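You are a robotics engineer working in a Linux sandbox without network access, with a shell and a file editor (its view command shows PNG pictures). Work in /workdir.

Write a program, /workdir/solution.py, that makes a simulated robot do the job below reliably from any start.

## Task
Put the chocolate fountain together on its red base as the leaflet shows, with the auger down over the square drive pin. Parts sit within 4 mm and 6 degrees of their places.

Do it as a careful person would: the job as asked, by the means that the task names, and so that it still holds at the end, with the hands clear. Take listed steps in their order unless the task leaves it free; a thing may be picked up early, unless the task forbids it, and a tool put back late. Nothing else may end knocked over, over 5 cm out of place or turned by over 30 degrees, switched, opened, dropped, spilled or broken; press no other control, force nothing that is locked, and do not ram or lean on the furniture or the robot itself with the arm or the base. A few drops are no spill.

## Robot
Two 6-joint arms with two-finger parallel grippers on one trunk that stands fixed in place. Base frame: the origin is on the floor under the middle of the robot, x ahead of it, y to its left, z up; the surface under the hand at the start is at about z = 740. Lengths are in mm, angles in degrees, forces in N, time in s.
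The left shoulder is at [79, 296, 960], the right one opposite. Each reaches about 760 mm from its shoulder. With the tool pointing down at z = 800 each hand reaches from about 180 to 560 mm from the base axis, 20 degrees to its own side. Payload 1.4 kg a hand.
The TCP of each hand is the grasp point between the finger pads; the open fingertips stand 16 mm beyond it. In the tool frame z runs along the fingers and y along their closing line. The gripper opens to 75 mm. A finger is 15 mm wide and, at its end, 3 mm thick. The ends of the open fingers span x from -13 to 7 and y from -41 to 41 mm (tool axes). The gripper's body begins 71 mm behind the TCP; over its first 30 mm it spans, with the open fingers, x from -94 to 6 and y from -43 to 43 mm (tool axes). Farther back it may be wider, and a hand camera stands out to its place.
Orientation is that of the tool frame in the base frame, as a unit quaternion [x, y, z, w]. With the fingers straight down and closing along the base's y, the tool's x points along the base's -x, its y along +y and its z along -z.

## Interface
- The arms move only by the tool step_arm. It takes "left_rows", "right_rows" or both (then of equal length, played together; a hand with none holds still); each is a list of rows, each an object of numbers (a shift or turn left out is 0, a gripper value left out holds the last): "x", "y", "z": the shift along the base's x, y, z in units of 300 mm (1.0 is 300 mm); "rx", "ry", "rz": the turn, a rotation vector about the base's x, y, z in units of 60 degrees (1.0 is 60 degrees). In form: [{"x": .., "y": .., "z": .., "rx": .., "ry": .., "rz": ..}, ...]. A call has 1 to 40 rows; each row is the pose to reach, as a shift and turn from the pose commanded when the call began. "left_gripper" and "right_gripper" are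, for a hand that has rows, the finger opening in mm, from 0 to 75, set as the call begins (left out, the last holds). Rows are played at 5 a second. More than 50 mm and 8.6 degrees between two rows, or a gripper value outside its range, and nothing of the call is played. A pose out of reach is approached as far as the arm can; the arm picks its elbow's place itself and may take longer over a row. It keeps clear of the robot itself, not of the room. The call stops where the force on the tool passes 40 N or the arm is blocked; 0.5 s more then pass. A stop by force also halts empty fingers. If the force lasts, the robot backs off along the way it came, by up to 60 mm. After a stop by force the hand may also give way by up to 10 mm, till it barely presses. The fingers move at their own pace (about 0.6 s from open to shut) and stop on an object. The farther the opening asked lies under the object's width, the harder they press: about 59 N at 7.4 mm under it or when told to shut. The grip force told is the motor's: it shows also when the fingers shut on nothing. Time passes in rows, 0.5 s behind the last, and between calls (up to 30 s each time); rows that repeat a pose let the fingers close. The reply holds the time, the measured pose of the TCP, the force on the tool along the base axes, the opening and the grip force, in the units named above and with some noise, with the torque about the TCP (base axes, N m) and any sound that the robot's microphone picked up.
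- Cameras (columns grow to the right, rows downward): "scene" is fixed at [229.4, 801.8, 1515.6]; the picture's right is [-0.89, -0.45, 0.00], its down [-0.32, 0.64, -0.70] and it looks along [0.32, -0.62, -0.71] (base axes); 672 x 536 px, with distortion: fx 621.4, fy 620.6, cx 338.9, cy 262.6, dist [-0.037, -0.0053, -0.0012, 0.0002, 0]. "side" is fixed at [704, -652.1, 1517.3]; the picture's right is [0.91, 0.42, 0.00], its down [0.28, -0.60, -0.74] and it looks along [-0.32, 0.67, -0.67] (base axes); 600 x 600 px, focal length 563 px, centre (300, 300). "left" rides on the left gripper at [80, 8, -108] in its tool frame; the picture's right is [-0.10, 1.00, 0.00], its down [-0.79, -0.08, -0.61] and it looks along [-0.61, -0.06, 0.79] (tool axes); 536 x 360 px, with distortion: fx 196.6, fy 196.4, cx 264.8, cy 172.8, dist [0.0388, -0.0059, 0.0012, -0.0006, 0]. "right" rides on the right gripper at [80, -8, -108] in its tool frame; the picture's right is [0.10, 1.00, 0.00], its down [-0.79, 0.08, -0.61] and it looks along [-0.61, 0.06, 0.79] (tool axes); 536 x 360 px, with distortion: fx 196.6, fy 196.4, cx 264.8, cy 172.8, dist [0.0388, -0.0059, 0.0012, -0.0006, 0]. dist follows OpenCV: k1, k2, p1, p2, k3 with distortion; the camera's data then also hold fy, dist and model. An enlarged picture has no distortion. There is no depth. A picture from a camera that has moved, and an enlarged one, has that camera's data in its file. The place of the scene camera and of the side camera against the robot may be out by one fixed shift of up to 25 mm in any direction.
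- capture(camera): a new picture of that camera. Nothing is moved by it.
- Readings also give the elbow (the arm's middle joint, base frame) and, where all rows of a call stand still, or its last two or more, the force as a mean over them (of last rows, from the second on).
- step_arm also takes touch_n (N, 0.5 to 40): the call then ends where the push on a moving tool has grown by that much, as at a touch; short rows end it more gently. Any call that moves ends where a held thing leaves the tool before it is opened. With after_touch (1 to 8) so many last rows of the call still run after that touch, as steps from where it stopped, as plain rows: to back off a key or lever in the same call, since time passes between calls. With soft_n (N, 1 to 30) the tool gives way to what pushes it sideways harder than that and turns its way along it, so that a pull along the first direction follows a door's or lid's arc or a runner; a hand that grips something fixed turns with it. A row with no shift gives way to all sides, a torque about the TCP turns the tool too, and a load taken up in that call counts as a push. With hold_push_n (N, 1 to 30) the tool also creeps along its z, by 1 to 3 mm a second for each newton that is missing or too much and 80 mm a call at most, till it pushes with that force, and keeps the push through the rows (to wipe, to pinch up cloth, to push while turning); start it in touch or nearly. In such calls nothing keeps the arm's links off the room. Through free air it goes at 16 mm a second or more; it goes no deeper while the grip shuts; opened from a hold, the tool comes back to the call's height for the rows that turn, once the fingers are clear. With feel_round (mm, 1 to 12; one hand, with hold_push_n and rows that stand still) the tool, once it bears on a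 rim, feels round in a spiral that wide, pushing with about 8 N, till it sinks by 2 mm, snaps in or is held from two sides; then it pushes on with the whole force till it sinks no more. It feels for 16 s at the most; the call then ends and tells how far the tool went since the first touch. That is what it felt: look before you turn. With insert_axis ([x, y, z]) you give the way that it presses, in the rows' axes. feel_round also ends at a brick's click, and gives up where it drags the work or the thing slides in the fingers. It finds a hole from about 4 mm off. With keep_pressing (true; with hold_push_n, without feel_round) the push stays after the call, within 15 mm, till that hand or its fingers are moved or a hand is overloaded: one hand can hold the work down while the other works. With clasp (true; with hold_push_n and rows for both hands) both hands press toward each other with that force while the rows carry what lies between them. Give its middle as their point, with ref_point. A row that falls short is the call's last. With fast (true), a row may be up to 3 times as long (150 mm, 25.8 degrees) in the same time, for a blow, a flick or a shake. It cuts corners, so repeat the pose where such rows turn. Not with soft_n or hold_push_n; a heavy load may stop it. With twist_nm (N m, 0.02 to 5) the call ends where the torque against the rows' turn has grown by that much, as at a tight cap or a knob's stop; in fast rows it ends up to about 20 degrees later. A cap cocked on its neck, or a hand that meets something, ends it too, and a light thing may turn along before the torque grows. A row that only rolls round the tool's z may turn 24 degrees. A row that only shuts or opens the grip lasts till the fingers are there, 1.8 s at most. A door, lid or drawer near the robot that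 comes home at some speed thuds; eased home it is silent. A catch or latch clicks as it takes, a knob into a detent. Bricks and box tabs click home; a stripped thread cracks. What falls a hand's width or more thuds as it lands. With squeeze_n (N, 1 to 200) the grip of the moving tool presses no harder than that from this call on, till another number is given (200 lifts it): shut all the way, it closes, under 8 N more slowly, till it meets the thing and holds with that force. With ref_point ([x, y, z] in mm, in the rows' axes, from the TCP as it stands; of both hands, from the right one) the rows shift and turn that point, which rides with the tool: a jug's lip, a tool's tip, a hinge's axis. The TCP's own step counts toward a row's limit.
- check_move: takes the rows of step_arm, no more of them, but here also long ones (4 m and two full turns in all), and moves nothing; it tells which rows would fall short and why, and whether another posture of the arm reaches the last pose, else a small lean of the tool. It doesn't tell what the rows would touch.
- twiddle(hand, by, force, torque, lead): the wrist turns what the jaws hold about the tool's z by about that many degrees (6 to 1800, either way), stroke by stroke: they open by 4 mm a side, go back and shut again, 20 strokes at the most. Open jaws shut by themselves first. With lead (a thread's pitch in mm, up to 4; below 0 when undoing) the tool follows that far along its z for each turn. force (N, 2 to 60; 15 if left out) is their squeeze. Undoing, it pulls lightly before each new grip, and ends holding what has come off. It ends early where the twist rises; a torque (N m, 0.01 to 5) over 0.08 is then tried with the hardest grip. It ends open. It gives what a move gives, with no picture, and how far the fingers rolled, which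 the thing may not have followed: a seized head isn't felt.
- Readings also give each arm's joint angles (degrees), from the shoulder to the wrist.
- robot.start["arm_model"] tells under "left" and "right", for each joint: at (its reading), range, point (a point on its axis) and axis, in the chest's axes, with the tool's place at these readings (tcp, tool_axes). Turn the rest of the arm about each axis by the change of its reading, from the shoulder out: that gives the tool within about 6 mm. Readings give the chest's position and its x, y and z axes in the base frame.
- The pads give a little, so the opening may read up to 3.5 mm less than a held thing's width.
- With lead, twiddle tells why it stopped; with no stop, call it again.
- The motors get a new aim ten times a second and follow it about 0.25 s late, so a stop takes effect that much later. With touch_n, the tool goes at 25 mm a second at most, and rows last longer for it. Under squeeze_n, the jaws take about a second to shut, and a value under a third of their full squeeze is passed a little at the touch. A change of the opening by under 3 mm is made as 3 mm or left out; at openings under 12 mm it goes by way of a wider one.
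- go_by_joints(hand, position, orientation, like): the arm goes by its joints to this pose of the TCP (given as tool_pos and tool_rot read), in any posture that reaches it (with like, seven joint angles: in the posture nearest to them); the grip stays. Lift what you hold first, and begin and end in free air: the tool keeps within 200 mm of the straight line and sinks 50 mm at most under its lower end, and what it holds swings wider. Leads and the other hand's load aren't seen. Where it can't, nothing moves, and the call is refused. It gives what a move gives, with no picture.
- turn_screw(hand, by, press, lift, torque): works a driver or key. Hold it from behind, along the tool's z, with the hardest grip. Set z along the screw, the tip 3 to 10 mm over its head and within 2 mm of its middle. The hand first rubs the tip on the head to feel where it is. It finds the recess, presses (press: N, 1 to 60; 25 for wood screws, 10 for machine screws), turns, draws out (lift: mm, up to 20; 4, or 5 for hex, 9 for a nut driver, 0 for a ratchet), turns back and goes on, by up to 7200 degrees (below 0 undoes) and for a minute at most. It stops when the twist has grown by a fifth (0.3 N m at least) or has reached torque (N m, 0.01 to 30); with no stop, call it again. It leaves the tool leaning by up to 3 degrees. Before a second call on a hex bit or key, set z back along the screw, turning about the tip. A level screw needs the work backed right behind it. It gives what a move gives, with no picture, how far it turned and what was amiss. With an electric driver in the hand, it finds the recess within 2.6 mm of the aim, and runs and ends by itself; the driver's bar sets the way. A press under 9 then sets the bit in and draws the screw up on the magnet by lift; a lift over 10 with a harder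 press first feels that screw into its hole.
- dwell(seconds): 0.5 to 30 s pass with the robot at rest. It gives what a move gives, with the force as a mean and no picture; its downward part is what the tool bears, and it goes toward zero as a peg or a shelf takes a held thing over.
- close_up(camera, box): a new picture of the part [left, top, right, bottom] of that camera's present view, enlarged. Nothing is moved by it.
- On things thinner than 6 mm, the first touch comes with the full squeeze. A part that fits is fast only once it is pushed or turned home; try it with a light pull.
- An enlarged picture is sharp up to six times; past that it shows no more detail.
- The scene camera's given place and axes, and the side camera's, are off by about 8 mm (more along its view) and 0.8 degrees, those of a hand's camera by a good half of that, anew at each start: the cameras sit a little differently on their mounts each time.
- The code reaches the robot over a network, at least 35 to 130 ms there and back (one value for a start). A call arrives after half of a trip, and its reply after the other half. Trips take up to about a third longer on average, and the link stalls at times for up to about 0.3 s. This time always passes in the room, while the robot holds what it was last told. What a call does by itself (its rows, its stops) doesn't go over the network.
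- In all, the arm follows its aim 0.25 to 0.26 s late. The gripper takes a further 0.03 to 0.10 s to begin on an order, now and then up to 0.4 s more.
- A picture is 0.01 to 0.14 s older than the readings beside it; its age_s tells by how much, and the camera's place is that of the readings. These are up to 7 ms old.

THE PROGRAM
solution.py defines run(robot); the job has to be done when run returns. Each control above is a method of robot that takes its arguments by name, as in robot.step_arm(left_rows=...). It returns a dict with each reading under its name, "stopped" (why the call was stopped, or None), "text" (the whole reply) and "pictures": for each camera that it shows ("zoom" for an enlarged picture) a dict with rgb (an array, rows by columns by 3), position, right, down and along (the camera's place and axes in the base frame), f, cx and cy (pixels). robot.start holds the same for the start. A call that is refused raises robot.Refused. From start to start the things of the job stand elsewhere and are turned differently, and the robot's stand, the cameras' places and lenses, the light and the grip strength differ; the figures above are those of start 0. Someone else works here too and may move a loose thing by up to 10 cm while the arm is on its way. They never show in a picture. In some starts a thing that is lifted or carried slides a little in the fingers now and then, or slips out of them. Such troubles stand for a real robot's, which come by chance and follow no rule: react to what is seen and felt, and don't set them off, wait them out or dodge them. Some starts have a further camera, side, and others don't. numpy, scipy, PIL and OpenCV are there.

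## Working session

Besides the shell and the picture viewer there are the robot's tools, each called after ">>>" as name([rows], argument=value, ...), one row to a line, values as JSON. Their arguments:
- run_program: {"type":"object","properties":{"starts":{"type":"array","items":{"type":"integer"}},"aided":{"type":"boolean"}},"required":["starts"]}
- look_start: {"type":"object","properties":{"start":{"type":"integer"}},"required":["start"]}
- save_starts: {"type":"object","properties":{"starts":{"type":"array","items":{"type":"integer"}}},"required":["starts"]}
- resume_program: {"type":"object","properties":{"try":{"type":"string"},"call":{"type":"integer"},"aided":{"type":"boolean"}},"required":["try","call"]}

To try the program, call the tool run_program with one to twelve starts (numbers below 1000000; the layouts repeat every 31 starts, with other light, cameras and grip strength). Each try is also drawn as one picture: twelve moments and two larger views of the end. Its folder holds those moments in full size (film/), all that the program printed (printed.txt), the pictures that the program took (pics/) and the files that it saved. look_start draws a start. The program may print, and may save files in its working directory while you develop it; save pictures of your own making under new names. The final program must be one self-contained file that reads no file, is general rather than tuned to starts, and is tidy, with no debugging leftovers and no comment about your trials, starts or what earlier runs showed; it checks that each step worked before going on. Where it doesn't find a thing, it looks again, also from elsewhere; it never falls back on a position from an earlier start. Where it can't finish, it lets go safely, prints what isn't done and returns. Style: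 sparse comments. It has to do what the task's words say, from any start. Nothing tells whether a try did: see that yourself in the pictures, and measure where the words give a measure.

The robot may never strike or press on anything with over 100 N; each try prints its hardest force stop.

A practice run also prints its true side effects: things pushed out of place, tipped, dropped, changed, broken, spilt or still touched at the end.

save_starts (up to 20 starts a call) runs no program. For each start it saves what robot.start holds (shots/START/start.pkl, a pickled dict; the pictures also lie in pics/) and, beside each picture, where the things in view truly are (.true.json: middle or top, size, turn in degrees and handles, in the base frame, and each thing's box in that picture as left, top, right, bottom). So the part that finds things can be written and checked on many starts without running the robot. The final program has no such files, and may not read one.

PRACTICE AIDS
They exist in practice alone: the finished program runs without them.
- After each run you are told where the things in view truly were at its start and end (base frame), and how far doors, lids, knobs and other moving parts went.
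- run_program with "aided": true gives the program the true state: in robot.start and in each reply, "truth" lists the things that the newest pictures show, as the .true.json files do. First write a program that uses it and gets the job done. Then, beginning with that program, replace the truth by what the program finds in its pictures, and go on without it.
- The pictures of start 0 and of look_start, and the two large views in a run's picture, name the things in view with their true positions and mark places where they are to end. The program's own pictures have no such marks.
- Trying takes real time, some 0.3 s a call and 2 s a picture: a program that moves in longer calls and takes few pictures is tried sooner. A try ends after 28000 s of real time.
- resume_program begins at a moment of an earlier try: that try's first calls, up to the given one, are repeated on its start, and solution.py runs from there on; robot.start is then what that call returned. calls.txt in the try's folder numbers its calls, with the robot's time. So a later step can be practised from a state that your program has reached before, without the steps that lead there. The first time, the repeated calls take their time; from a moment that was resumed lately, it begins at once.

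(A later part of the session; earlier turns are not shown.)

```bash
cd /workdir; cat dev/p1_shapes.py dev/p2_vision.py
```

```text
"""Builds the chocolate fountain in the leaflet's order.

Outlines of the known parts are fitted to the cameras' pictures. One Kalman filter joins the fits: it holds the
places of the parts and the errors of the arms and cameras. Lengths are in mm, angles in radians.
"""
import copy
import functools
import itertools
from collections import Counter, namedtuple

import cv2
import numpy as np
from scipy.sparse.csgraph import dijkstra
from scipy.spatial import ConvexHull, cKDTree
from scipy.spatial.distance import cdist
from scipy.spatial.transform import Rotation

DEG = np.pi / 180
UP = np.array([0.0, 0.0, 1.0])
TABLE_Z = 740.0


def turn(vector):
    return cv2.Rodrigues(np.asarray(vector, float))[0]


def turn_vector(R):
    return Rotation.from_matrix(R).as_rotvec()


def length(v):
    return np.linalg.norm(v, axis=-1)


def unit(v):
    return v / np.maximum(length(v), 1e-12)[..., None]


def skew(v):
    return np.array([[0, -v[2], v[1]], [v[2], 0, -v[0]], [-v[1], v[0], 0]])


def wrap(angle, period=2 * np.pi):
    return (angle + period / 2) % period - period / 2


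def righting(axis, goal=UP):
    """The least turn that takes axis to goal, as a rotation vector."""
    normal = np.cross(axis, goal)
    return unit(normal) * np.arctan2(length(normal), axis @ goal)


# ---------------------------------------------------------------- shapes

class Lathe:
    """A solid of revolution, from its section (radius, height, is a crease), counter-clockwise."""
    period = 0.0

    def __init__(self, *section):
        section = np.array(section, float)
        self.line, self.crease = section[:, :2], section[:, 2] > 0
        self.run = np.roll(self.line, -1, 0) - self.line
        self.normal = unit(self.run[:, ::-1] * [1, -1])
        self.radius, self.height = self.line.max(0)
        self.middle = UP * self.height / 2
        self.size = np.hypot(self.radius, self.height / 2)
        air = cv2.fillPoly(np.ones((300, 180), np.uint8), [np.int32(np.round(self.line + [0, 70]))], 0)
        self.gaps = cv2.distanceTransform(air, cv2.DIST_L2, cv2.DIST_MASK_PRECISE)

    def distance(self, points):
        r, z = np.hypot(points[..., 0], points[..., 1]) + 0.5, points[..., 2] + 70.5
        return self.gaps[np.clip(z, 0, 299).astype(int), np.minimum(r, 179).astype(int)]

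    def balls(self):
        """Small balls strewn over the surface."""
        heights = np.linspace(0, self.height, 2 + int(self.height / 20))
        section = [(np.flatnonzero(self.gaps[int(z) + 70] == 0).max(), z) for z in heights]
        a = np.linspace(0, 2 * np.pi, 8 + int(self.radius / 6), endpoint=False)
        return np.array([(r * np.cos(b), r * np.sin(b), z, 2) for r, z in section for b in a])

    def candidates(self, eye, step):
        away, bearing = max(np.hypot(*eye[:2]), 1e-6), np.arctan2(eye[1], eye[0])
        found = []
        for i, (r, z) in enumerate(self.line):
            if r > 0:
                count = max(8, int(2 * np.pi * r / step))
                a = (np.arange(count) + 0.5) * 2 * np.pi / count
                pair = self.normal[[i, i - 1]]
                if not self.crease[i]:
                    facing = pair[:, :1] * (away * np.cos(a) - r) + pair[:, 1:] * (eye[2] - z)
                    a = a[facing[0] * facing[1] < 0]
                c, s, n = np.cos(a + bearing), np.sin(a + bearing), unit(pair.sum(0))
                found.append(np.array([r * c, r * s, z + 0 * c, -s, c, 0 * c, n[0] * c, n[0] * s, n[1] + 0 * c]).T)
            nr, nz = self.normal[i]
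            graze = (r - nz * (eye[2] - z) / nr) / away if nr > 0.05 else 1
            if abs(graze) < 1:
                count = max(1, int(length(self.run[i]) / step))
                rz = self.line[i] + (np.arange(count)[:, None] + 0.5) / count * self.run[i]
                for a in bearing + np.arccos(graze) * np.array([1, -1]):
                    spoke = np.array([[np.cos(a), np.sin(a), 0], UP])
                    rest = np.r_[unit(self.run[i]) @ spoke, self.normal[i] @ spoke]
                    found.append(np.hstack([rz @ spoke, np.tile(rest, (count, 1))]))
        return np.vstack(found)

    def edges(self, eye, step):
        """Points and tangents of the creases and outlines that are seen from eye."""
        found = self.candidates(eye, step)
        found = found[~self.hides(found[:, :3] + 0.25 * found[:, 6:], eye)]
        return found[:, :3], found[:, 3:6]

    def hides(self, points, eye):
        ray, far = unit(eye - points), length(eye - points)[:, None]
        rise = np.where(np.abs(self.run[:, 1]) < 0.01, 0.01, self.run[:, 1])
        slope = self.run[:, 0] / rise
        r0, r1 = self.line[:, 0] + slope * (points[:, 2:] - self.line[:, 1]), slope * ray[:, 2:]
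        a = (ray[:, :2] ** 2).sum(1, keepdims=True) - r1 ** 2
        b = (points[:, :2] * ray[:, :2]).sum(1, keepdims=True) - r0 * r1
        square = b * b - a * ((points[:, :2] ** 2).sum(1, keepdims=True) - r0 ** 2)
        root, a = np.sqrt(np.maximum(square, 0)), np.where(np.abs(a) < 1e-12, 1e-12, a)
        hit = np.zeros(len(points), bool)
        for t in ((-b - root) / a, (-b + root) / a):
            along = (points[:, 2:] + t * ray[:, 2:] - self.line[:, 1]) / rise
            hit |= ((square > 0) & (t > 0.05) & (t < far) & (along >= 0) & (along <= 1)).any(1)
        return hit


class Auger(Lathe):
    """A shaft with a right-handed flight that starts on the x axis, square to the socket."""
    period = 2 * np.pi
    PITCH, FIRST, LAST = 28.0, 26.0, 138.0

    def __init__(self):
        super().__init__((0, 0, 0), (8.5, 0, 1), (8.5, 21, 1), (5, 24, 0), (5, 142, 0), (3, 146, 1), (0, 146, 0))
        self.radius = 13.2

    def flight(self, z):
        return np.interp(z, [124, self.LAST], [self.radius, 6.5])

    def candidates(self, eye, step):
        z = np.arange(self.FIRST, self.LAST, step * self.PITCH / 88)
        a = 2 * np.pi * (z - self.FIRST) / self.PITCH
        spoke = np.c_[np.cos(a), np.sin(a), 0 * a]
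        rim = spoke * self.flight(z)[:, None] + z[:, None] * UP
        tangent = unit(np.gradient(rim, axis=0))
        flights = [np.hstack([rim + side * UP, tangent, spoke + side * UP]) for side in (1, -1)]
        return np.vstack([super().candidates(eye, step)] + flights)

    def hides(self, points, eye):
        ray = unit(eye - points)
        near = np.maximum(-(points[:, :2] * ray[:, :2]).sum(1) / np.maximum(1 - ray[:, 2] ** 2, 1e-3) - 22, 0)
        path = points[:, None] + ray[:, None] * (near[:, None] + np.arange(0.4, 44, 0.8))[..., None]
        x, y, z = np.moveaxis(path, -1, 0)
        over = wrap(z - self.FIRST - np.arctan2(y, x) * self.PITCH / (2 * np.pi), self.PITCH)
        inside = (np.abs(over) < 1) & (np.hypot(x, y) < self.flight(z - over)) & (z > self.FIRST) & (z < self.LAST)
        return super().hides(points, eye) | inside.any(1)


class Block:
    """A convex solid, from its corners."""

    def __init__(self, corners, period=2 * np.pi):
        self.corners, self.period = np.array(corners, float), period
        hull = ConvexHull(self.corners)
        self.planes = hull.equations
        self.middle = self.corners.mean(0)
        self.size = length(self.corners - self.middle).max()
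        self.creases = [(np.delete(face, k), [i, j]) for i, face in enumerate(hull.simplices)
                        for k, j in enumerate(hull.neighbors[i])
                        if i < j and self.planes[i, :3] @ self.planes[j, :3] < 0.99]

    def distance(self, points):
        return (points @ self.planes[:, :3].T + self.planes[:, 3]).max(-1)

    def edges(self, eye, step):
        facing = self.planes @ np.r_[eye, 1] > 0
        return strokes([self.corners[ends] for ends, faces in self.creases if facing[faces].any()], step)

    def hides(self, points, eye):
        start, end = points @ self.planes[:, :3].T + self.planes[:, 3], self.planes @ np.r_[eye, 1]
        cross = start / np.where(np.abs(start - end) < 1e-9, 1e-9, start - end)
        enter, leave = np.where(start > end, cross, 0).max(1), np.where(start <= end, cross, 1).min(1)
        return np.maximum(enter, 0) < np.minimum(leave, 1)


class Wire:
    """Bare line segments."""
    period = 2 * np.pi

    def __init__(self, segments):
        self.segments = np.array(segments, float)
        self.middle = self.segments.mean((0, 1))
        self.size = length(self.segments - self.middle).max()

    def edges(self, eye, step):
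        return strokes(self.segments, step)


def strokes(segments, step):
    points, tangents = [np.zeros((0, 3))], [np.zeros((0, 3))]
    for a, b in segments:
        count = max(1, int(length(b - a) / step))
        points.append(a + (np.arange(count)[:, None] + 0.5) / count * (b - a))
        tangents.append(np.tile(unit(b - a), (count, 1)))
    return np.vstack(points), np.vstack(tangents)


def box(xs, ys, zs):
    return list(itertools.product(xs, ys, zs))


SHAPES = {
    'base': Lathe((0, 0, 0), (79.8, 0, 1), (80, 6.3, 1), (78.9, 6.3, 0), (78.9, 48.2, 0), (75.9, 57, 0), (73.1, 64.5, 0),
                  (71.3, 67.1, 0), (68, 69.5, 0), (8, 69.5, 1), (8, 90.8, 1), (6.8, 91.9, 1), (0, 91.9, 0)),
    'pin': Block(box((-3.5, 3.5), (-3.5, 3.5), (92, 106)) + box((-1.8, 1.8), (-1.8, 1.8), (110,)), np.pi / 2),
    'bowl': Lathe((8.4, 0, 1), (73, 0, 0), (76.9, 1, 0), (80.2, 5.5, 0), (96.7, 37.6, 0), (100.85, 38.45, 1),
                  (100.9, 40, 1), (94.3, 40, 1), (79, 7, 0), (75, 4, 0), (14.1, 4, 1), (14.1, 14.6, 0), (12, 18, 1),
                  (8.4, 18, 1)),
    'auger': Auger(),
    'long tube': Lathe((14.7, 0, 1), (18, 0, 1), (18, 57, 1), (22, 60, 1), (22, 62, 1), (18, 62, 1), (18, 103, 1),
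                       (16.5, 105, 1), (14.7, 105, 1)),
    'large tier': Lathe((67, 0, 0), (70, 0, 1), (65.6, 6.9, 0), (57.7, 14.7, 0), (48, 20.5, 0), (36.6, 24.4, 0),
                        (22, 26, 1), (22, 40, 1), (18.5, 40, 1), (18.5, 23.6, 1), (47, 18, 0)),
    'short tube': Lathe((18.5, 0, 1), (22, 0, 1), (22, 16, 1), (18, 18, 1), (18, 37, 1), (22, 40, 1), (22, 42, 1),
                        (18, 42, 1), (18, 74, 1), (16.5, 76, 1), (14.7, 76, 1), (14.7, 14, 1), (18.5, 14, 1)),
    'small tier': Lathe((47, 0, 0), (50, 0, 1), (47.1, 6.4, 0), (42.9, 12.2, 0), (37.4, 17.1, 0), (30.8, 20.5, 0),
                        (22, 22, 1), (22, 36, 1), (18.5, 36, 1), (18.5, 19.8, 1), (36, 15, 0)),
    'crown': Lathe((18.5, 0, 1), (22, 0, 1), (22, 14, 0), (28, 22, 0), (28, 31, 1), (24.9, 31, 1), (24.9, 24, 1),
                   (14.7, 16, 1), (14.7, 12, 1), (18.5, 12, 1)),
    'peg block': Block(box((-34.7, 34.7), (-34.7, 34.7), (0.6, 11.7)), np.pi / 2),
    'leaflet': Block(box((-96, -94), (-210, 210), (8,)) + box((55.5, 57.5), (-210, 210), (263,))),
}
SOLIDS = {
    **SHAPES,
    'base': Lathe((0, 0, 0), (82, 0, 0), (82, 55, 0), (70, 70, 0), (8, 70, 0), (8, 110, 0), (0, 110, 0)),
    'auger': Lathe((0, 0, 0), (13.2, 0, 0), (13.2, 128, 0), (4, 146, 0), (0, 146, 0)),
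    'peg block': Block(box((-35, 35), (-35, 35), (0, 12)) + box((-4, 4), (-4, 4), (30,))),
    'leaflet': Block(box((-98, 98), (-210, 210), (0,)) + box((52, 98), (-210, 210), (266,))),
}


# ---------------------------------------------------------------- pictures

class View:
    """A picture without distortion. Poses here are in its camera's frame: x right, y down, z ahead."""

    def __init__(self, picture):
        rgb = np.ascontiguousarray(picture['rgb'])
        self.f, self.centre = picture['f'], np.array([picture['cx'], picture['cy']]) - 0.5
        self.size = np.array(rgb.shape[1::-1])
        if picture.get('dist') is not None:
            lens = np.array([[self.f, 0, self.centre[0]], [0, picture['fy'], self.centre[1]], [0, 0, 1]])
            plain = np.array([[self.f, 0, self.centre[0]], [0, self.f, self.centre[1]], [0, 0, 1]])
            maps = cv2.initUndistortRectifyMap(lens, np.array(picture['dist'], float), None, plain,
                                               rgb.shape[1::-1], cv2.CV_32FC1)
            rgb = cv2.remap(rgb, *maps, cv2.INTER_CUBIC, borderMode=cv2.BORDER_REPLICATE)
        self.rgb = rgb
        self.image = cv2.GaussianBlur(rgb.astype(np.float32), (0, 0), 0.7)
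        self.grain = 1.5 * np.median(length(self.image[::3, 2::3][:, :-1] - self.image[::3, :-2:3][:, :-1])) / 3.5
        u, _, vt = np.linalg.svd(np.array([picture['right'], picture['down'], picture['along']]).T)
        self.R, self.p = u @ vt, np.array(picture['position'], float)
        self.cache = {}

    def pixels(self, points):
        return points[..., :2] / np.maximum(points[..., 2:], 1.0) * self.f + self.centre

    def shows(self, points, border=3):
        uv = self.pixels(points)
        return (points[..., 2] > 15) & (uv > border).all(-1) & (uv < self.size - 1 - border).all(-1)

    def normals(self, points, tangents):
        return unit(self.pixels(points + 0.01 * tangents) - self.pixels(points))[..., ::-1] * [1, -1]

    def redness(self, points):
        x, y = np.round(self.pixels(points[self.shows(points)])).astype(int).T
        colours = self.image[y, x] + 3
        return np.percentile((colours[:, 0] - colours[:, 2]) / colours.sum(1), 70) if len(x) else 0.0

    def responses(self, shrink):
        """For eight directions, how much each pixel stands out as an edge across that direction."""
        if shrink not in self.cache:
            image = cv2.resize(self.image, None, fx=1 / shrink, fy=1 / shrink, interpolation=cv2.INTER_AREA)
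            gx, gy = cv2.Sobel(image, -1, 1, 0) / 8, cv2.Sobel(image, -1, 0, 1) / 8
            xx, xy, yy = (gx * gx).mean(2), (gx * gy).mean(2), (gy * gy).mean(2)
            maps = []
            for a in np.arange(8) * np.pi / 8:
                c, s = float(np.cos(a)), float(np.sin(a))
                across = np.maximum(xx * c * c + 2 * xy * c * s + yy * s * s, 0)
                edge = np.maximum(np.sqrt(across) - 1.3 * np.sqrt(np.maximum(xx + yy - across, 0)), 0)
                edge = edge / (edge + np.float32(2 + self.grain))
                maps.append(cv2.GaussianBlur(edge, (0, 0), 0.8) - cv2.GaussianBlur(edge, (0, 0), 6))
            self.cache[shrink] = np.array(maps)
        return self.cache[shrink]

    def crossings(self, uv, normals, reach):
        """Offsets and strengths of the edges met along each normal."""
        steps = np.arange(-reach - 1, reach + 1.01, 0.5)
        line = 0
        for side in (-1.5, 0, 1.5):
            at = (uv + side * normals[:, ::-1] * [1, -1])[:, None] + steps[:, None] * normals[:, None]
            line = line + cv2.remap(self.image, at.astype(np.float32), None, cv2.INTER_LINEAR,
                                    borderMode=cv2.BORDER_REPLICATE)
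        slope = length(line[:, 2:] - line[:, :-2]) / (3 * np.sqrt(3))
        a, b, c = slope[:, :-2], slope[:, 1:-1], slope[:, 2:]
        peak = (b > a) & (b >= c)
        return steps[2:-2] + 0.25 * (a - c) / np.where(peak, a - 2 * b + c, -1), np.where(peak, b, 0)


def direction_bins(normals):
    return np.round(np.arctan2(normals[..., 1], normals[..., 0]) * 8 / np.pi).astype(int) % 8


def hidden(points, screens):
    """Which points (camera frame) lie behind one of the screens: (shape, R, t) or an array of balls."""
    out, ray, far = np.zeros(len(points), bool), unit(points), length(points)
    for screen in screens:
        balls = screen if isinstance(screen, np.ndarray) else \
            np.r_[screen[1] @ screen[0].middle + screen[2], screen[0].size][None]
        along = np.clip(ray @ balls[:, :3].T, 0, far[:, None])
        near = (length(along[..., None] * ray[:, None] - balls[:, :3]) < balls[:, 3]).any(1) & ~out
        if near.any() and not isinstance(screen, np.ndarray):
            shape, R, t = screen
            near[near] = shape.hides((points[near] - t) @ R, -t @ R)
        out |= near
    return out


def outline(view, shape, R, t, screens, spacing):
    """The shape's visible edge points and tangents, in its own frame, about spacing pixels apart."""
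    distance = max(length(R @ shape.middle + t), 60)
    points, tangents = shape.edges(-t @ R, spacing * distance / view.f)
    keep = view.shows(points @ R.T + t)
    keep[keep] = ~hidden(points[keep] @ R.T + t, screens)
    return points[keep], tangents[keep]


def shifted(shape, R, t, step):
    """The pose after a shift of the shape's middle and a turn about it."""
    turned = turn(step[3:]) @ R
    return turned, t + step[:3] + (R - turned) @ shape.middle


def difference(shape, R, t, R0, t0):
    return np.r_[t - t0 + (R - R0) @ shape.middle, turn_vector(R @ R0.T)]


def edge_rates(view, points, normals, middle):
    """Pixels that each edge point moves along its normal, per shift and turn about the middle."""
    pull = np.c_[normals, -(normals * points[:, :2]).sum(1) / points[:, 2]] * view.f / points[:, 2:]
    return np.c_[pull, np.cross(points - middle, pull)]


def guesses(view, shape, R, t, spread, screens, count):
    """Searches the poses within the covariance spread. Gives the best few as (score, R, t)."""
    points, tangents = outline(view, shape, R, t, screens, 4)
    if len(points) < 12:
        return []
    middle, seen = R @ shape.middle + t, points @ R.T + t
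    shrink = int(np.clip(np.ptp(view.pixels(seen), axis=0).max() / 130 + 0.5, 1, 3))
    pick = np.unique(np.linspace(0, len(points) - 1, 150).astype(int))
    points, tangents, seen = points[pick], tangents[pick], seen[pick]
    normals = view.normals(seen, tangents @ R.T)
    slide = np.array([edge_rates(view, seen, 0 * normals + axis, middle).mean(0) for axis in np.eye(2)]) / shrink
    warp = edge_rates(view, seen, normals, middle) / shrink - normals @ slide
    values, vectors = np.linalg.eigh(spread)
    root = vectors * np.sqrt(np.maximum(values, 0))
    values, axes = np.linalg.eigh(root.T @ warp.T @ warp @ root / len(warp))
    sigmas, axes = np.sqrt(np.maximum(values, 1e-9)), root @ axes
    pitch = 1.0
    while np.prod(2 * (2.6 * sigmas / pitch).astype(int) + 1.0) > 500:
        pitch *= 1.15
    reach = (2.6 * sigmas / pitch).astype(int)
    grid = np.array(list(itertools.product(*[np.arange(-n, n + 1) * pitch / s for n, s in zip(reach, sigmas)])))
    rest = slide @ (axes * np.where(reach > 0, pitch / sigmas / 2, 1))
    play = rest @ rest.T + 2 * np.eye(2)
    wx, wy = np.minimum(3.2 * np.sqrt(np.diag(play)), 70).astype(int)
    offsets = np.stack(np.meshgrid(np.arange(-wx, wx + 1), np.arange(-wy, wy + 1)), -1)
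    penalty = 0.004 * ((offsets @ np.linalg.inv(play)) * offsets).sum(-1)
    maps = np.pad(view.responses(shrink), ((0, 0), (2 * wy + 1,) * 2, (2 * wx + 1,) * 2))
    windows = np.lib.stride_tricks.sliding_window_view(maps, penalty.shape, (1, 2))
    found = []
    for u in grid[length(grid) < 3.2]:
        R1, t1 = shifted(shape, R, t, axes @ u)
        seen = points @ R1.T + t1
        x, y = np.round((view.pixels(seen) + 0.5) / shrink - 0.5).astype(int).T + [[wx + 1], [wy + 1]]
        score = windows[direction_bins(view.normals(seen, tangents @ R1.T)), np.clip(y, 0, windows.shape[1] - 1),
                        np.clip(x, 0, windows.shape[2] - 1)].mean(0) - penalty
        best = np.unravel_index(score.argmax(), score.shape)
        t1 = t1 + np.r_[offsets[best] * shrink * seen[:, 2].mean() / view.f, 0]
        found.append((score[best] - 0.004 * u @ u, R1, t1, view.pixels(points @ R1.T + t1)))
    chosen = []
    for guess in sorted(found, key=lambda g: -g[0]):
        if all(length(guess[3] - other[3]).mean() > 2 * shrink for other in chosen):
            chosen.append(guess)
        if len(chosen) == count:
            break
    return [guess[:3] for guess in chosen]


class Fit:
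    """A pose drawn onto the picture's edges, with its information and how much of the outline supports it."""

    def __init__(self, view, shape, R, t, prior, screens, widths=(5, 4, 3, 2.5, 2, 1.6, 1.2, 1, 0.8, 0.8, 0.8)):
        self.R, self.t, self.support, self.count, self.merit, self.strain = R, t, 0.0, 0, -np.inf, 0.0
        R0, t0, spread = prior
        firmness = np.linalg.inv(spread + np.diag([0.3 ** 2] * 3 + [(0.15 * DEG) ** 2] * 3))
        faint = 1.2 + 1.5 * view.grain
        for k, width in enumerate(widths):
            if k % 3 == 0:
                points, tangents = outline(view, shape, self.R, self.t, screens, 3.5)
                if len(points) < 12:
                    return
            seen = points @ self.R.T + self.t
            uv, normals = view.pixels(seen), view.normals(seen, tangents @ self.R.T)
            if k % 3 == 0:
                alone = self.apart(uv, normals)
            offsets, strengths = view.crossings(uv, normals, int(3 * width + 3))
            clear = strengths ** 2 / (strengths ** 2 + faint ** 2)
            best = np.arange(len(uv)), (clear * strengths ** 0.5 * np.exp(-0.5 * (offsets / width) ** 2)).argmax(1)
            miss = offsets[best]
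            weight = 2 * alone * clear[best] / (1 + (miss / (0.8 * width)) ** 2) ** 2
            rates = edge_rates(view, seen, normals, self.R @ shape.middle + self.t)
            self.information, pull = rates.T @ (rates * weight[:, None]), rates.T @ (weight * miss)
            away = difference(shape, self.R, self.t, R0, t0)
            step = np.linalg.solve(self.information + firmness, pull - firmness @ away)
            self.R, self.t = shifted(shape, self.R, self.t, step)
            self.pull = pull - self.information @ step
        near = [(clear * np.exp(-0.5 * ((offsets - d) / 0.7) ** 2)).max(1) for d in (0, -3.5, 3.5)]
        self.count = len(uv)
        self.support = np.average(near[0] - 0.5 * np.minimum(near[1], near[2]), weights=alone)
        self.strain = np.sqrt(away @ firmness @ away)
        self.merit = self.support * self.count / (self.count + 25) - 0.004 * self.strain ** 2

    @staticmethod
    def apart(uv, normals):
        """Low weights for edges so close together that the picture merges them."""
        pairs = cKDTree(uv).query_pairs(3.2, output_type='ndarray')
        i, j = pairs.T
        gap = np.abs(((uv[i] - uv[j]) * unit(normals[i] + normals[j] * np.sign(
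            (normals[i] * normals[j]).sum(1, keepdims=True)))).sum(1))
        weight = np.ones(len(uv))
        weight[pairs[(gap > 0.5) & (gap < 2.6)].ravel()] = 0.25
        return weight


def locate(view, shape, R, t, spread, screens, any_spin=False):
    """The best fit of the shape around the expected pose, or None."""
    priors = [(R, t, spread)]
    if any_spin and shape.period:
        count = max(6, int(shape.period / (30 * DEG)))
        spin = np.r_[0, 0, 0, R[:, 2]] * shape.period / count / 2
        priors = [(R @ turn(UP * shape.period * k / count), t, spread + np.outer(spin, spin)) for k in range(count)]
    starts = [(guess, prior) for prior in priors for guess in guesses(view, shape, *prior, screens, 4)]
    starts = sorted(starts, key=lambda s: -s[0][0])[:4 if len(priors) == 1 else 6]
    fits = [Fit(view, shape, *guess[1:], prior, screens) for guess, prior in starts
            if guess[0] > 0.6 * starts[0][0][0]]
    return max(fits, key=lambda fit: fit.merit, default=None)


def scan(view, camera, shape, xs, ys, z, screens, turns):
    """Edge scores of the shape standing at each (x, y): the best over the turns, and which turn that is."""
    Rc, pc = camera
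    score = np.zeros((len(xs), len(ys)), np.float32)
    which = np.zeros(score.shape, int)
    feet = (np.stack(np.broadcast_arrays(xs[:, None], ys, z), -1) - pc) @ Rc
    middles = feet + (turns[0] @ shape.middle) @ Rc
    visible = view.shows(middles, 0)
    visible[visible] = ~hidden(middles[visible], screens)
    cell = max(8, int(0.13 * np.median(length(feet)) / (xs[1] - xs[0])))
    for i, j in itertools.product(range(0, len(xs), cell), range(0, len(ys), cell)):
        part = np.s_[i:i + cell, j:j + cell]
        if not visible[part].any():
            continue
        foot = feet[part][visible[part]]
        t = foot.mean(0)
        scale = view.f / length(t)
        shrink = int(np.clip(scale * (xs[1] - xs[0]) / 2 + 0.5, 1, 4))
        maps, scores = view.responses(shrink), []
        for R in turns:
            R = Rc.T @ R
            points, tangents = shape.edges(-t @ R, 2.5 * shrink / scale)
            pick = np.unique(np.linspace(0, len(points) - 1, 110).astype(int))
            points, tangents = points[pick] @ R.T, tangents[pick] @ R.T
            seen = (foot[:, None] + points).astype(np.float32)
            x, y = (((seen[..., k] / np.maximum(seen[..., 2], 1) * view.f + float(view.centre[k]) + 0.5)
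                     / shrink).astype(int) for k in range(2))
            inside = (x >= 1) & (x < maps.shape[2] - 1) & (y >= 1) & (y < maps.shape[1] - 1)
            at = (direction_bins(view.normals(points + t, tangents)) * maps.shape[1] + y) * maps.shape[2] + x
            scores.append((maps.ravel()[at * inside] * inside).sum(1) / (len(points) + 10))
        score[part][visible[part]], which[part][visible[part]] = np.max(scores, 0), np.argmax(scores, 0)
    return score, which
```

```bash
cd /workdir; cat dev/p3_robot.py dev/debug.py dev/build.py dev/t_plan.py dev/dv.py dev/rp.py dev/ed.py
```

```text
# ---------------------------------------------------------------- the arms

HANDS = ('left', 'right')
SIDE = {'left': 1, 'right': -1}
MOUNT = {hand: np.array([60.0, 300.0 * SIDE[hand], 960.0]) for hand in HANDS}
WRIST = np.array([-44.0, 0.0, -166.5])
UPPER_ARM, FOREARM, WRIST_LINK = 264.0, 252.2, 73.9
JOINT_LIMITS = np.array([(-125, 125), (-60, 118), (34, 175), (-88, 88), (-88, 88), (-118, 118)]) * DEG
WIDE_OPEN = 75.0
CAMERA_AT = np.array([80.0, 0.0, -108.0])
STAND = [Block(box((-110, 172), (-430, 430), (790, 847))), Block(box((-76, -28), (-24, 24), (847, 1700)))]

FINGER_EDGE = np.array([(-39, 1.4, -24), (-17.6, 0.3, 2.7), (-7.6, 0.1, 12.5), (-3, 0, 15.2), (6.5, 0.3, 16),
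                        (6.5, 2.5, 16), (6, 2.8, 15.4), (6.2, 7.5, -11.2), (6.8, 22.5, -47.6)])
FINGER_ROOT = np.array([(7, 22.5, -62), (7, 0, -62), (-62, 0, -50), (-90, 0, -62), (-90, 12, -66)])
FINGER_BALLS = np.array([(0, 1.5, 9, 7.5), (-4, 3, -4, 11), (-2, 7, -22, 10), (-20, 4, -18, 12), (-2, 12, -44, 13),
                         (-25, 7, -42, 15), (-48, 5, -46, 14), (-76, 5, -60, 15)])
PALM = Block(box((-94, 6), (-48, 48), (-101, -60)))
PALM_BALLS = np.array([(x, y, -78, 19) for x in (-11, -44, -77) for y in (-30, 0, 30)]
                      + [(-44, 0, z, 34) for z in (-105, -135, -165)] + [(-85, 0, -95, 20)])
CAMERA_BALLS = np.array([(x, 0, -132 + x / 7, 9) for x in range(0, 75, 14)] + [(87, 8, -118, 20)])


def frame(R=np.eye(3), t=0.0):
    T = np.zeros(np.broadcast_shapes(np.shape(R)[:-2], np.shape(t)[:-1]) + (4, 4))
    T[..., :3, :3], T[..., :3, 3], T[..., 3, 3] = R, t, 1
    return T


def split(T):
    return T[..., :3, :3], T[..., :3, 3]


def moved(T, shift):
    return frame(T[..., :3, :3], T[..., :3, 3] + shift)


def carry(T, points):
    return points @ np.swapaxes(T[..., :3, :3], -1, -2) + T[..., None, :3, 3]


def carry_balls(T, balls):
    centres = carry(T, balls[..., :3])
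    return np.concatenate([centres, np.broadcast_to(balls[..., 3:], centres.shape[:-1] + (1,))], -1)


def dot(a, b):
    return (a * b).sum(-1)


def aim(bearing, tilt):
    """Tool axes with the fingers tilted from straight down towards the bearing and closing level."""
    bearing, tilt = np.broadcast_arrays(bearing, tilt)
    y = np.stack([-np.sin(bearing), np.cos(bearing), 0 * bearing], -1)
    z = np.stack([np.sin(tilt) * np.cos(bearing), np.sin(tilt) * np.sin(bearing), -np.cos(tilt)], -1)
    return np.stack([np.cross(y, z), y, z], -1)


def bearing_from(origin, points):
    return np.arctan2(points[..., 1] - origin[1], points[..., 0] - origin[0])


def on_both_fingers(points, opening):
    return [(points + np.eye(points.shape[1])[1] * opening / 2) * np.r_[1, side, 1, 1][:points.shape[1]]
            for side in (1, -1)]


def finger_wire(opening):
    return Wire([pair for edge in on_both_fingers(FINGER_EDGE, opening) for pair in zip(edge, edge[1:])])


@functools.lru_cache
def hand_blocks(opening):
    pieces = (FINGER_EDGE[1:-1], np.vstack([FINGER_EDGE[[0, 1, -2]], (6.5, 0, -11)]),
              np.vstack([FINGER_EDGE[[0, -2, -1]], (6.5, 0, -11), FINGER_ROOT]))
    return [Block(corners) for piece in pieces for corners in on_both_fingers(piece, opening)] + [PALM]


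def hand_balls(hand):
    return np.vstack([PALM_BALLS, CAMERA_BALLS * [1, SIDE[hand], 1, 1]])


def finger_balls(opening):
    return np.vstack(on_both_fingers(FINGER_BALLS, opening))


class Posture:
    """The elbow-up posture of an arm for one tool pose or many, as the motors read them."""

    def __init__(self, hand, T):
        self.hand, self.T = hand, T
        R, tcp = split(T)
        self.wrist = tcp + R @ WRIST
        out = unit((self.wrist - MOUNT[hand]) * [1, 1, 0])
        self.side = np.cross(UP, out)
        swing = dot(R[..., 2], self.side)
        link = unit(R[..., 2] - swing[..., None] * self.side)
        self.hinge = np.cross(self.side, link)
        self.shoulder, self.knuckle = MOUNT[hand] + 20 * out, self.wrist - WRIST_LINK * link

        def lean(v):
            return np.arctan2(dot(v, out), v[..., 2])

        far = length(self.knuckle - self.shoulder)
        upper = lean(self.knuckle - self.shoulder) - np.arccos(
            np.clip((UPPER_ARM ** 2 + far ** 2 - FOREARM ** 2) / (2 * UPPER_ARM * far), -1, 1))
        along = np.sin(upper)[..., None] * out + np.cos(upper)[..., None] * UP
        self.elbow = self.shoulder + UPPER_ARM * along
        bend = wrap(lean(self.knuckle - self.elbow) - upper) + 13.76 * DEG
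        self.angles = np.stack([bearing_from(MOUNT[hand], self.wrist), upper, bend, wrap(lean(link) - upper - bend),
                                np.arcsin(np.clip(swing, -1, 1)),
                                np.arctan2(dot(self.hinge, R[..., 1]), dot(self.hinge, R[..., 0]))], -1)
        camera = tcp + R @ CAMERA_BALLS[-1, :3] - self.shoulder
        clear = length(camera - np.clip(dot(camera, along), 0, UPPER_ARM)[..., None] * along) - 65
        self.slack = np.minimum(self.angles - JOINT_LIMITS[:, 0], JOINT_LIMITS[:, 1] - self.angles).min(-1)
        self.slack = np.minimum(self.slack, clear / FOREARM)
        self.slack = np.where(length((self.wrist - MOUNT[hand])[..., :2]) < 110, -1, self.slack)

    def screws(self):
        """Shift and turn of the tool, along its own axes, per turn of each joint."""
        R, tcp = split(self.T)
        axes = np.array([UP, self.side, self.side, self.side, self.hinge, R[:, 2]])
        points = np.array([MOUNT[self.hand], self.shoulder, self.elbow, self.knuckle, self.wrist, self.wrist])
        return np.hstack([np.cross(axes, tcp - points) @ R, axes @ R]).T

    def balls(self):
        balls = [(self.wrist - along * self.hinge, 36) for along in (48, 72)]
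        balls += [(self.knuckle + share * (self.wrist - self.knuckle), 42) for share in (0, 0.5)]
        ahead = unit(self.knuckle - self.elbow)
        corner = self.elbow + 14 * ahead + 58 * np.cross(ahead, self.side)
        for a, b in ((self.shoulder, self.elbow), (self.elbow, self.knuckle), (corner, self.knuckle)):
            balls += [(a + share * (b - a), 47) for share in np.arange(6) / 6]
        return np.stack([np.concatenate([c, np.full(c.shape[:-1] + (1,), r)], -1) for c, r in balls], -2)


import os, time, traceback, pickle
np.set_printoptions(precision=1, suppress=True, linewidth=200)
TRUE = {'fountain base':'base','fountain bowl':'bowl','long tower tube':'long tube','short tower tube':'short tube','large fountain tier':'large tier','small fountain tier':'small tier','fountain crown':'crown','fountain auger':'auger','peg block':'peg block','fountain leaflet':'leaflet'}
class Debug:
    def start(s, robot):
        s.f = open('log.txt', 'w', buffering=1); s.n = 0; s.fits = []; s.truth = {}; s.calls = 0; os.makedirs('dbg', exist_ok=True); s.t0 = time.process_time()
        s.note(robot.start); s.rec = open('moves.pkl', 'wb'); pickle.dump((0, 'start', {}, {a: b for a, b in robot.start.items() if a != 'pictures'}), s.rec)
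        class Spy:
            start, Refused = robot.start, robot.Refused
            def __getattr__(_, k):
                def call(**kw):
                    s.calls += 1
                    r = s.note(getattr(robot, k)(**kw))
                    if 'left_tool_pos' in r: pickle.dump((s.calls, k, kw, {a: b for a, b in r.items() if a != 'pictures'}), s.rec); s.rec.flush()
                    return r
                return call
        return Spy()
    def note(s, r):
        for t in r.get('truth') or []:
            n = TRUE.get(t['name'], t['name']); old = s.truth.get(n); s.truth[n] = t
            if old and s.f and (np.abs(np.array(old['centre']) - t['centre']).max() > 1.5 or abs(old.get('tilt', 0) - t.get('tilt', 0)) > 1) and n in SHAPES: s.log('   TRUE', n, t['centre'], t['foot_top_z'], 'tilt', t['tilt'], 'yaw', t['yaw'])
        return r
    def log(s, *a): print(f'{s.calls:3d}', *a, file=s.f)
    def keep(s, cell, camera, view, name=None):
        d = {k: v for k, v in cell.__dict__.items() if k not in ('robot', 'lens', 'belief', 'reply', 'plans')}
        v = dict(png=cv2.imencode('.png', view.rgb)[1], f=view.f, cx=view.centre[0] + .5, cy=view.centre[1] + .5, position=view.p, right=view.R[:, 0], down=view.R[:, 1], along=view.R[:, 2])
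        pickle.dump(dict(cell=d, belief=cell.belief.__dict__, camera=camera, view=v, name=name, truth=s.truth), open(f'dbg/{s.n:03d}.pkl', 'wb'))
    def fit(s, cell, camera, view, name, fit, share, ok): s.fits.append((name, fit, share, ok))
    def picture(s, cell, camera, view):
        im = np.ascontiguousarray(view.rgb[:, :, ::-1]).copy(); scr = cell.screens(camera)
        for name, f, share, ok in s.fits:
            P, _ = outline(view, SHAPES[name], f.R, f.t, [x for o in scr if o != name for x in scr[o]], 6)
            for u in view.pixels(P @ f.R.T + f.t).round().astype(int): im[u[1], u[0]:u[0] + 2] = (0, 255, 255) if ok else (255, 0, 255)
        if camera in HANDS: im = im[::-1, ::-1]
        cv2.imwrite(f'dbg/{s.n:03d}.jpg', im, [cv2.IMWRITE_JPEG_QUALITY, 88])
        s.log(f'pic {s.n} {camera} x{view.f / cell.lens[camera].f:.1f}', ' '.join(f"{'' if ok else '!'}{''.join(w[:2] for w in n.split())}{f.support * 100:.0f}/{share * 100:.0f}/s{f.strain:.0f}n{f.news:.0f}" for n, f, share, ok in s.fits))
        s.n += 1; s.fits = []
    def move(s, cell, hand, start, poses, options, r):
        e = cell.read[hand][:3, 3] - poses[-1][:3, 3]; a = turn_vector(cell.read[hand][:3, :3] @ poses[-1][:3, :3].T) / DEG
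        s.log(f' mv {hand[0]} {len(poses)}r', poses[-1][:3, 3] - start[:3, 3], 'err', e, a, 'F', np.array(r[hand + '_ft_force']).round().astype(int), 'st', cell.stretch(hand)[:3] + poses[-1][:3, 3] - start[:3, 3], 'op', r[hand + '_opening'], *(['STOP', r['stopped']] if r['stopped'] else []), *[w for w in r['text'].split('\n') if 'sound' in w.lower() or 'heard' in w.lower()])
    def route(s, cell, hand, route):
        g, k = cell.space(hand).check(route, cell.load(hand)); s.log(f' route {hand[0]} {len(route)} gap {g.min():.0f} slack {k.min():.0f}')
    def state(s, cell, what):
        o = []
        for n in sorted(cell.known):
            T = cell.pose(n); t = s.truth.get(n)
            o.append(f"{n} {T[:3, 3].round().astype(int) if not t else np.r_[(T[:3, :3] @ SHAPES[n].middle + T[:3, 3])[:2] - t['centre'][:2], T[2, 3] - t['foot_top_z'][0]]}" + (f" yaw {np.arctan2(T[1, 0], T[0, 0]) / DEG:.1f}" if SHAPES[n].period else ''))
        s.log('STATE', what, f'cpu {time.process_time() - s.t0:.0f}', '; '.join(o), '| err', *[np.r_[cell.place(h) - cell.read[h][:3, 3], turn_vector(cell.error(h)[:3, :3]) / DEG] for h in HANDS])
    def inhand(s, cell, hand):
        n = cell.held[hand]; T = cell.belief.local(n); s.log('inhand', T[:3, 3], 'tilt', np.round([np.arctan2(-T[0, 2], -T[2, 2]) / DEG, np.arcsin(T[1, 2]) / DEG], 1), 'spin', round(np.arctan2(T[1, 0], T[1, 1]) / DEG, 1))
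    def offset(s, cell, name, seat, more=''):
        T = cell.pose(name); S = cell.belief.expect('base', name, ORIGIN)[1]
        s.log('  off', T[:3, 3] - seat[:3, 3], 'rot', turn_vector(T[:3, :3] @ seat[:3, :3].T) / DEG, 'sd', np.round(np.sqrt(np.diag(S))[:3], 2).tolist(), more)
DBG = Debug()
_run = run
def run(robot):
    spy = DBG.start(robot)
    try: _run(spy)
    except Exception:
        DBG.log(traceback.format_exc()); print(traceback.format_exc()[-600:])
    DBG.log('END cpu', round(time.process_time() - DBG.t0))
import sys,glob,re
src=''.join(open(f).read() for f in sorted(glob.glob('/workdir/dev/p[0-9]_*.py')))
if 'final' in sys.argv: src=''.join(l for l in src.splitlines(True) if not l.rstrip().endswith('#D'))
else: src+=open('/workdir/dev/debug.py').read()
compile(src,'solution.py','exec'); open('/workdir/solution.py','w').write(src); print(src.count('\n'),'lines')
for f in('p1_shapes','p2_vision','p3_robot','p4_belief','p5_plan'): exec(open(f+'.py').read())
import pickle,json,glob,time,os
NAMES={'fountain base':'base','fountain bowl':'bowl','long tower tube':'long tube','short tower tube':'short tube','large fountain tier':'large tier','small fountain tier':'small tier','fountain crown':'crown','fountain auger':'auger'}
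def layout(s):
    T={}
    for f in glob.glob(f'../shots/{s}/pics/*.true.json'):
        for t in json.load(open(f))['things']:
            if t['name'] in NAMES: T[NAMES[t['name']]]=frame(turn(UP*t['yaw']*DEG),t['centre'][:2]+[t['foot_top_z'][0]])
    T['peg block']=moved(T['auger'],-12*UP); return T
import sys
if __name__=='__main__':
  for s in map(int,sys.argv[1:]) if sys.argv[1:] else range(31):
    T=layout(s); t0=time.time(); sp=[Space(h,np.eye(4),T) for h in HANDS]; corners=np.array([p[:2,3] for p in T.values()])
    P={n:plan_fitting(sp,T,n) for n in PARTS}
    print(str(s).ljust(2),' '.join(f'{p.score:5.1f}{(p.hand or "-")[0]}' for p in P.values()),f'{time.time()-t0:.1f}s',flush=True)
    for n,p in P.items():
        if p.score<-5.5 and n!='auger':
            o=[]; U=dict(T); t0=time.time()
            for m in PARTS:
                if m in('bowl','auger','long tube',n):
                    spots=free_spots(sp,U,n,corners); r=plan_relay(sp,U,n,spots); o.append(f'{m}: {r.score:.1f}{(r.hand or "-")[0]} ({len(spots)})')
                if m==n: break
                U[m]=frame(t=T['base'][:3,3]+UP*PARTS[m].seat)
            print('     ',n,'|'.join(o),f'{time.time()-t0:.0f}s',flush=True)
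import sys,glob,cv2
from mont import mont
d=glob.glob(f'/workdir/runs/{sys.argv[1]}*')[0]; ns=[]
for a in sys.argv[2:]:
    ns+=list(range(int(a.split('-')[0]),int(a.split('-')[-1])+1))
ims=[cv2.imread(f'{d}/dbg/{n:03d}.jpg') for n in ns]
mont(ims,ns,cols=2 if len(ns)<5 else 3 if len(ns)<10 else 4,size=(600,480) if len(ns)<5 else (500,400) if len(ns)<10 else (375,300),rgb=False)
# offline replay helpers
import glob,pickle,io
exec(''.join(open(f).read() for f in sorted(glob.glob('/workdir/dev/p[0-9]_*.py')))+open('/workdir/dev/debug.py').read())
from mont import mont
class Quiet:
    def __init__(s): s.fits=[]
    def __getattr__(s,k): return lambda *a,**kw: None
    def fit(s,cell,camera,view,name,fit,share,ok): s.fits.append((name,fit,share,ok))
DBG=Quiet()
def load(run,n=None):
    f=run if n is None else glob.glob(f'/workdir/runs/{run}*/dbg/{n:03d}.pkl')[0]
    d=pickle.load(open(f,'rb')); c=Builder.__new__(Builder); c.__dict__=d['cell']; c.belief=Belief(); c.belief.__dict__=d['belief']
    v=View(dict(d['view'],rgb=cv2.imdecode(d['view']['png'],1))); c.truth=d['truth']
    return c,d['camera'],v,d['name']
def draw(im,v,sh,R,t,scr=(),col=(255,255,0),k=1):
    P,_=outline(v,sh,R,t,scr,6/k)
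    for u in ((v.pixels(P@R.T+t)+.5)*k-.5).round().astype(int): im[u[1]:u[1]+2,u[0]:u[0]+2]=col
def sub(f,a,b):
    s=open(f).read(); assert s.count(a)==1,(f,a,s.count(a)); open(f,'w').write(s.replace(a,b))
```

```bash
cd /workdir; ls runs; grep -n "grip miss" runs/012_start*/log.txt | awk -F'grip miss' '{print $2}' | tr -d '[]' | awk '{m=sqrt($1*$1+$2*$2+$3*$3); print m}' | sort -n | awk '{a[NR]=$1} END{print NR, a[int(NR*.25)], a[int(NR*.5)], a[int(NR*.75)], a[int(NR*.9)], a[NR]}'; grep -n "^607\|^60[0-7]\|^59[0-9]" runs/012_start18/log.txt | cut -c1-200
```

```text
009_start2
010_start11
010_start13
010_start19
010_start27
010_start4
010_start8
011_start0
011_start10
011_start12
011_start13
011_start15
011_start19
011_start21
011_start27
011_start3
011_start6
011_start7
011_start8
012_start1
012_start11
012_start14
012_start16
012_start17
012_start18
012_start2
012_start3
012_start4
012_start5
012_start7
012_start9
97 0.574456 0.734847 0.921954 1.64924 11.149
900:590 pic 192 left x1.0 smti68/100/s2n8 le75/34/s1n5
901:592 pic 193 left x3.6 smti82/100/s1n13
902:593  mv l 4r [ 29.3 -54.4 -46.4] err [ 1.3 -0.5  0.6] [-0.3 -0.1  0.2] F [-2  5  2] st [-0.2 -0.7 -3.8] op 74.9
903:595 pic 194 left x2.7 smti73/100/s2n14
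904:596  mv l 1r [-0.3  1.3 -7.1] err [ 2.4  0.5 -0.6] [0.2 0.1 0.1] F [-3  5  1] st [-1.8 -0.4 -3.8] op 74.9
905:597  mv l 1r [-2.4 -0.5  0. ] err [-0.6 -0.7 -1.4] [ 0.   0.1 -0.2] F [-2  3  0] st [-1.2  0.3 -2.4] op 74.9
906:598  mv l 1r [ 0.6  0.6 -3.1] err [ 0.1 -0.2  2.4] [-0.  0.  0.] F [-1  1  0] st [-1.3  0.5 -4.8] op 74.9
907:599  mv l 1r [-0.1  0.2 -2.4] err [ 0.7 -0.7  2.2] [-0.2 -0.1 -0.1] F [ 1 -2  0] st [-2.   1.2 -7. ] op 74.9
908:600  mv l 1r [-0.7  0.8 -2.1] err [ 0.3 -0.1 -1.2] [ 0.1 -0.1  0. ] F [ 2 -2  0] st [-2.3  1.3 -5.8] op 74.9
909:602 pic 195 left x2.8 smti75/100/s1n13
910:603  mv l 1r [ 0.9 -0.3  0.9] err [ 1.  -0.1 -1.4] [0.  0.1 0.1] F [-1  2  1] st [-1.7  1.3 -4.7] op 74.9
911:604  mv l 1r [-1.   0.1  1.4] err [ 0.7 -0.3 -1.3] [ 0.  -0.1 -0.1] F [1 1 0] st [-2.4  1.6 -3.4] op 74.9
912:605  mv l 1r [-0.7  0.3  1.3] err [-0.7  1.3 -4.7] [ 0.3  0.1 -0.1] F [ 1 -1 -1] st [-1.8  0.3  1.3] op 74.9
913:606  mv l 1r [ 0.7 -1.4  4.6] err [-1.1  3.1 -4.5] [0.5 0.2 0.1] F [-2  4  0] st [-0.7 -2.8  5.8] op 74.9
914:607  mv l 1r [ 1.2 -3.2  4.4] err [ 1.  -3.4 10.7] [-1.  -0.5 -0.1] F [-1  2  0] st [-1.7  0.6 -4.9] op 74.9
915:607 grip miss [-10.7  -0.9  -3. ]
```

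```bash
cd /workdir; grep -n "=====\|TROUBLE\|grip miss\|inhand\|plan \|TRUE" runs/012_start3/log.txt | cut -c1-170 | head -50
```

```text
41: 26 ===== bowl None
42: 26 plan -0.0 left (60, 50)
55: 41 grip miss [ 0.3 -0.5  0.4]
57: 42 inhand [ 9.4  0.  20.6] tilt [30.8 -0. ] spin -14.9
58: 43    TRUE bowl [493.0, 430.0, 761.0] [739.0, 782.0] tilt 1 yaw 24.0
60: 44    TRUE bowl [493.0, 430.0, 770.0] [749.0, 792.0] tilt 1 yaw 24.0
62: 45    TRUE bowl [498.0, 431.0, 782.0] [761.0, 803.0] tilt 1 yaw 24.0
64: 46    TRUE bowl [499.0, 432.0, 793.0] [771.0, 814.0] tilt 1 yaw 24.0
67: 48 inhand [ 9.8  0.1 21.1] tilt [30.1 -0.1] spin -14.9
70: 51 ===== bowl left
73: 52    TRUE bowl [416.0, 194.0, 907.0] [887.0, 928.0] tilt 0 yaw -11.0
83: 61    TRUE bowl [414.0, 191.0, 889.0] [868.0, 909.0] tilt 0 yaw -11.0
85: 62    TRUE bowl [414.0, 189.0, 885.0] [864.0, 905.0] tilt 0 yaw -11.0
87: 63    TRUE bowl [412.0, 190.0, 883.0] [863.0, 903.0] tilt 0 yaw -11.0
99: 74    TRUE bowl [413.0, 190.0, 880.0] [859.0, 900.0] tilt 0 yaw -11.0
102: 75    TRUE bowl [411.0, 191.0, 873.0] [852.0, 893.0] tilt 0 yaw -10.0
105: 76    TRUE bowl [412.0, 191.0, 870.0] [849.0, 891.0] tilt 0 yaw -10.0
108: 77    TRUE bowl [414.0, 190.0, 868.0] [848.0, 888.0] tilt 0 yaw -10.0
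111: 78    TRUE bowl [412.0, 190.0, 865.0] [845.0, 885.0] tilt 0 yaw -10.0
114: 79    TRUE bowl [413.0, 190.0, 863.0] [842.0, 883.0] tilt 0 yaw -10.0
122: 85    TRUE bowl [412.0, 190.0, 858.0] [838.0, 879.0] tilt 0 yaw -10.0
127: 87    TRUE bowl [413.0, 189.0, 856.0] [835.0, 877.0] tilt 0 yaw -10.0
132: 89    TRUE bowl [413.0, 190.0, 853.0] [832.0, 874.0] tilt 0 yaw -10.0
135: 90    TRUE bowl [412.0, 190.0, 851.0] [831.0, 872.0] tilt 0 yaw -10.0
138: 91    TRUE bowl [413.0, 190.0, 849.0] [828.0, 869.0] tilt 0 yaw -11.0
141: 92    TRUE bowl [413.0, 190.0, 844.0] [823.0, 864.0] tilt 0 yaw -10.0
144: 93    TRUE bowl [413.0, 190.0, 838.0] [817.0, 858.0] tilt 0 yaw -10.0
147: 94    TRUE bowl [413.0, 190.0, 836.0] [815.0, 856.0] tilt 0 yaw -10.0
150: 95    TRUE bowl [413.0, 190.0, 834.0] [813.0, 855.0] tilt 0 yaw -10.0
153: 96    TRUE bowl [413.0, 190.0, 831.0] [810.0, 851.0] tilt 0 yaw -10.0
173:113 ===== auger None
183:122 ===== auger None
184:122 plan -1.4 left (60, 50)
202:142 grip miss [2.  0.  0.1]
203:143    TRUE auger [779.0, 267.0, 830.0] [756.0, 905.0] tilt 15 yaw -120.0
204:143    TRUE peg block [771.0, 251.0, 761.0] [740.0, 782.0] tilt 10 yaw -120.0
206:143 inhand [69.1  0.  35.2] tilt [69.5  0. ] spin -99.6
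207:144    TRUE auger [776.0, 267.0, 831.0] [757.0, 905.0] tilt 15 yaw -119.0
208:144    TRUE peg block [767.0, 250.0, 761.0] [740.0, 783.0] tilt 11 yaw -120.0
210:145    TRUE auger [778.0, 267.0, 841.0] [767.0, 915.0] tilt 15 yaw -119.0
211:145    TRUE peg block [766.0, 249.0, 755.0] [740.0, 770.0] tilt 0 yaw -119.0
213:146    TRUE auger [780.0, 267.0, 857.0] [783.0, 932.0] tilt 15 yaw -120.0
215:147    TRUE auger [779.0, 266.0, 866.0] [792.0, 940.0] tilt 15 yaw -120.0
218:150    TRUE auger [779.0, 266.0, 870.0] [796.0, 944.0] tilt 15 yaw -120.0
221:153    TRUE auger [780.0, 266.0, 872.0] [797.0, 946.0] tilt 16 yaw -120.0
225:156 TROUBLE the auger is not seen in the left hand 
229:159 ===== auger left
232:160    TRUE auger [415.0, 191.0, 970.0] [896.0, 1045.0] tilt 14 yaw -106.0
235:161    TRUE auger [415.0, 191.0, 969.0] [895.0, 1043.0] tilt 17 yaw -106.0
243:169    TRUE auger [414.0, 187.0, 937.0] [863.0, 1011.0] tilt 18 yaw -107.0
```

```bash
cd /workdir/dev; cat slips.py; python3 slips.py 01 2>&1 | cut -c1-220; cat /workdir/runs/012_start14/printed.txt | head; ls /workdir/runs/012_start14
```

```text
import pickle,glob,sys,numpy as np
short=lambda n:n.replace('fountain ','').replace('tower ','')
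for d in sorted(glob.glob(f'/workdir/runs/{sys.argv[1]}*')):
    f=open(d+'/moves.pkl','rb'); R=[]
    while True:
        try: R.append(pickle.load(f))
        except Exception: break
    for h in ('left','right'):
      g=None
      for i,(n,k,kw,r) in enumerate(R):
        if kw.get(h+'_gripper')==0: g=i
        if g is not None and kw.get(h+'_gripper',0)>0: g=None
        if g is not None and i>g and (r[h+'_opening']<10 or 'left the tool' in (r['stopped'] or '')):
            p=np.array(R[g][3][h+'_tool_pos']); T=min([t for t in R[g][3]['truth'] if 'peg' not in t['name']],key=lambda t:np.linalg.norm(np.array(t['centre'])-p))
            end=[t for q in R[i:i+12] for t in q[3].get('truth') or [] if t['name']==T['name']]
            print(d[14:],h,short(T['name']),'call',n,'dt %.1f'%(r['time_s']-R[g][3]['time_s']),'moved',(r[h+'_tool_pos']-p).round(),'rows',len(kw.get(h+'_rows',[])),(r['stopped'] or '')[:18],'from',T['centre'],'->',end and (end[-1]['centre'],end[-1]['tilt'])); g=None
010_start8 left small tier call 445 dt 2.4 moved [-3.  3. 34.] rows 0  from [504.0, -47.0, 758.0] -> ([501.0, -44.0, 758.0], 0)
011_start0 left bowl call 185 dt 9.2 moved [ 31. -70. 101.] rows 17 stopped in row 5 ( from [479.0, 472.0, 760.0] -> ([493.0, 430.0, 760.0], 0)
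012_start14 left large tier call 317 dt 10.9 moved [ 25.  19. 156.] rows 24 stopped in row 6 ( from [379.0, -62.0, 760.0] -> ([393.0, -49.0, 760.0], 0)
012_start14 left short tube call 447 dt 9.5 moved [-20. -19. 167.] rows 19 stopped in row 7 ( from [322.0, 150.0, 778.0] -> ([196.0, -33.0, 67.0], 90)
012_start17 right crown call 45 dt 3.3 moved [ 2. -0. 31.] rows 2 stopped in row 2 ( from [562.0, -182.0, 755.0] -> ([568.0, -183.0, 755.0], 0)
012_start18 left small tier call 572 dt 4.9 moved [ 2. -2. 41.] rows 2 stopped in row 2 ( from [390.0, -307.0, 758.0] -> ([390.0, -308.0, 758.0], 0)
012_start7 left large tier call 140 dt 3.0 moved [ 3. -3. 36.] rows 2 stopped in row 2 ( from [247.0, 118.0, 760.0] -> ([244.0, 120.0, 760.0], 0)
012_start7 left short tube call 592 dt 18.4 moved [ 2.  0. 37.] rows 2 stopped in row 2 ( from [394.0, 301.0, 943.0] -> ([395.0, 299.0, 943.0], 4)
Setback: the large tier slipped out of the left hand
Setback: the short tube slipped out of the left hand
Setback: not found: short tube
Setback: not found: short tube
Not fitted: short tube, small tier, crown
calls.txt
dbg
film
film.png
log.txt
moves.pkl
pics
printed.txt
solution.py
```

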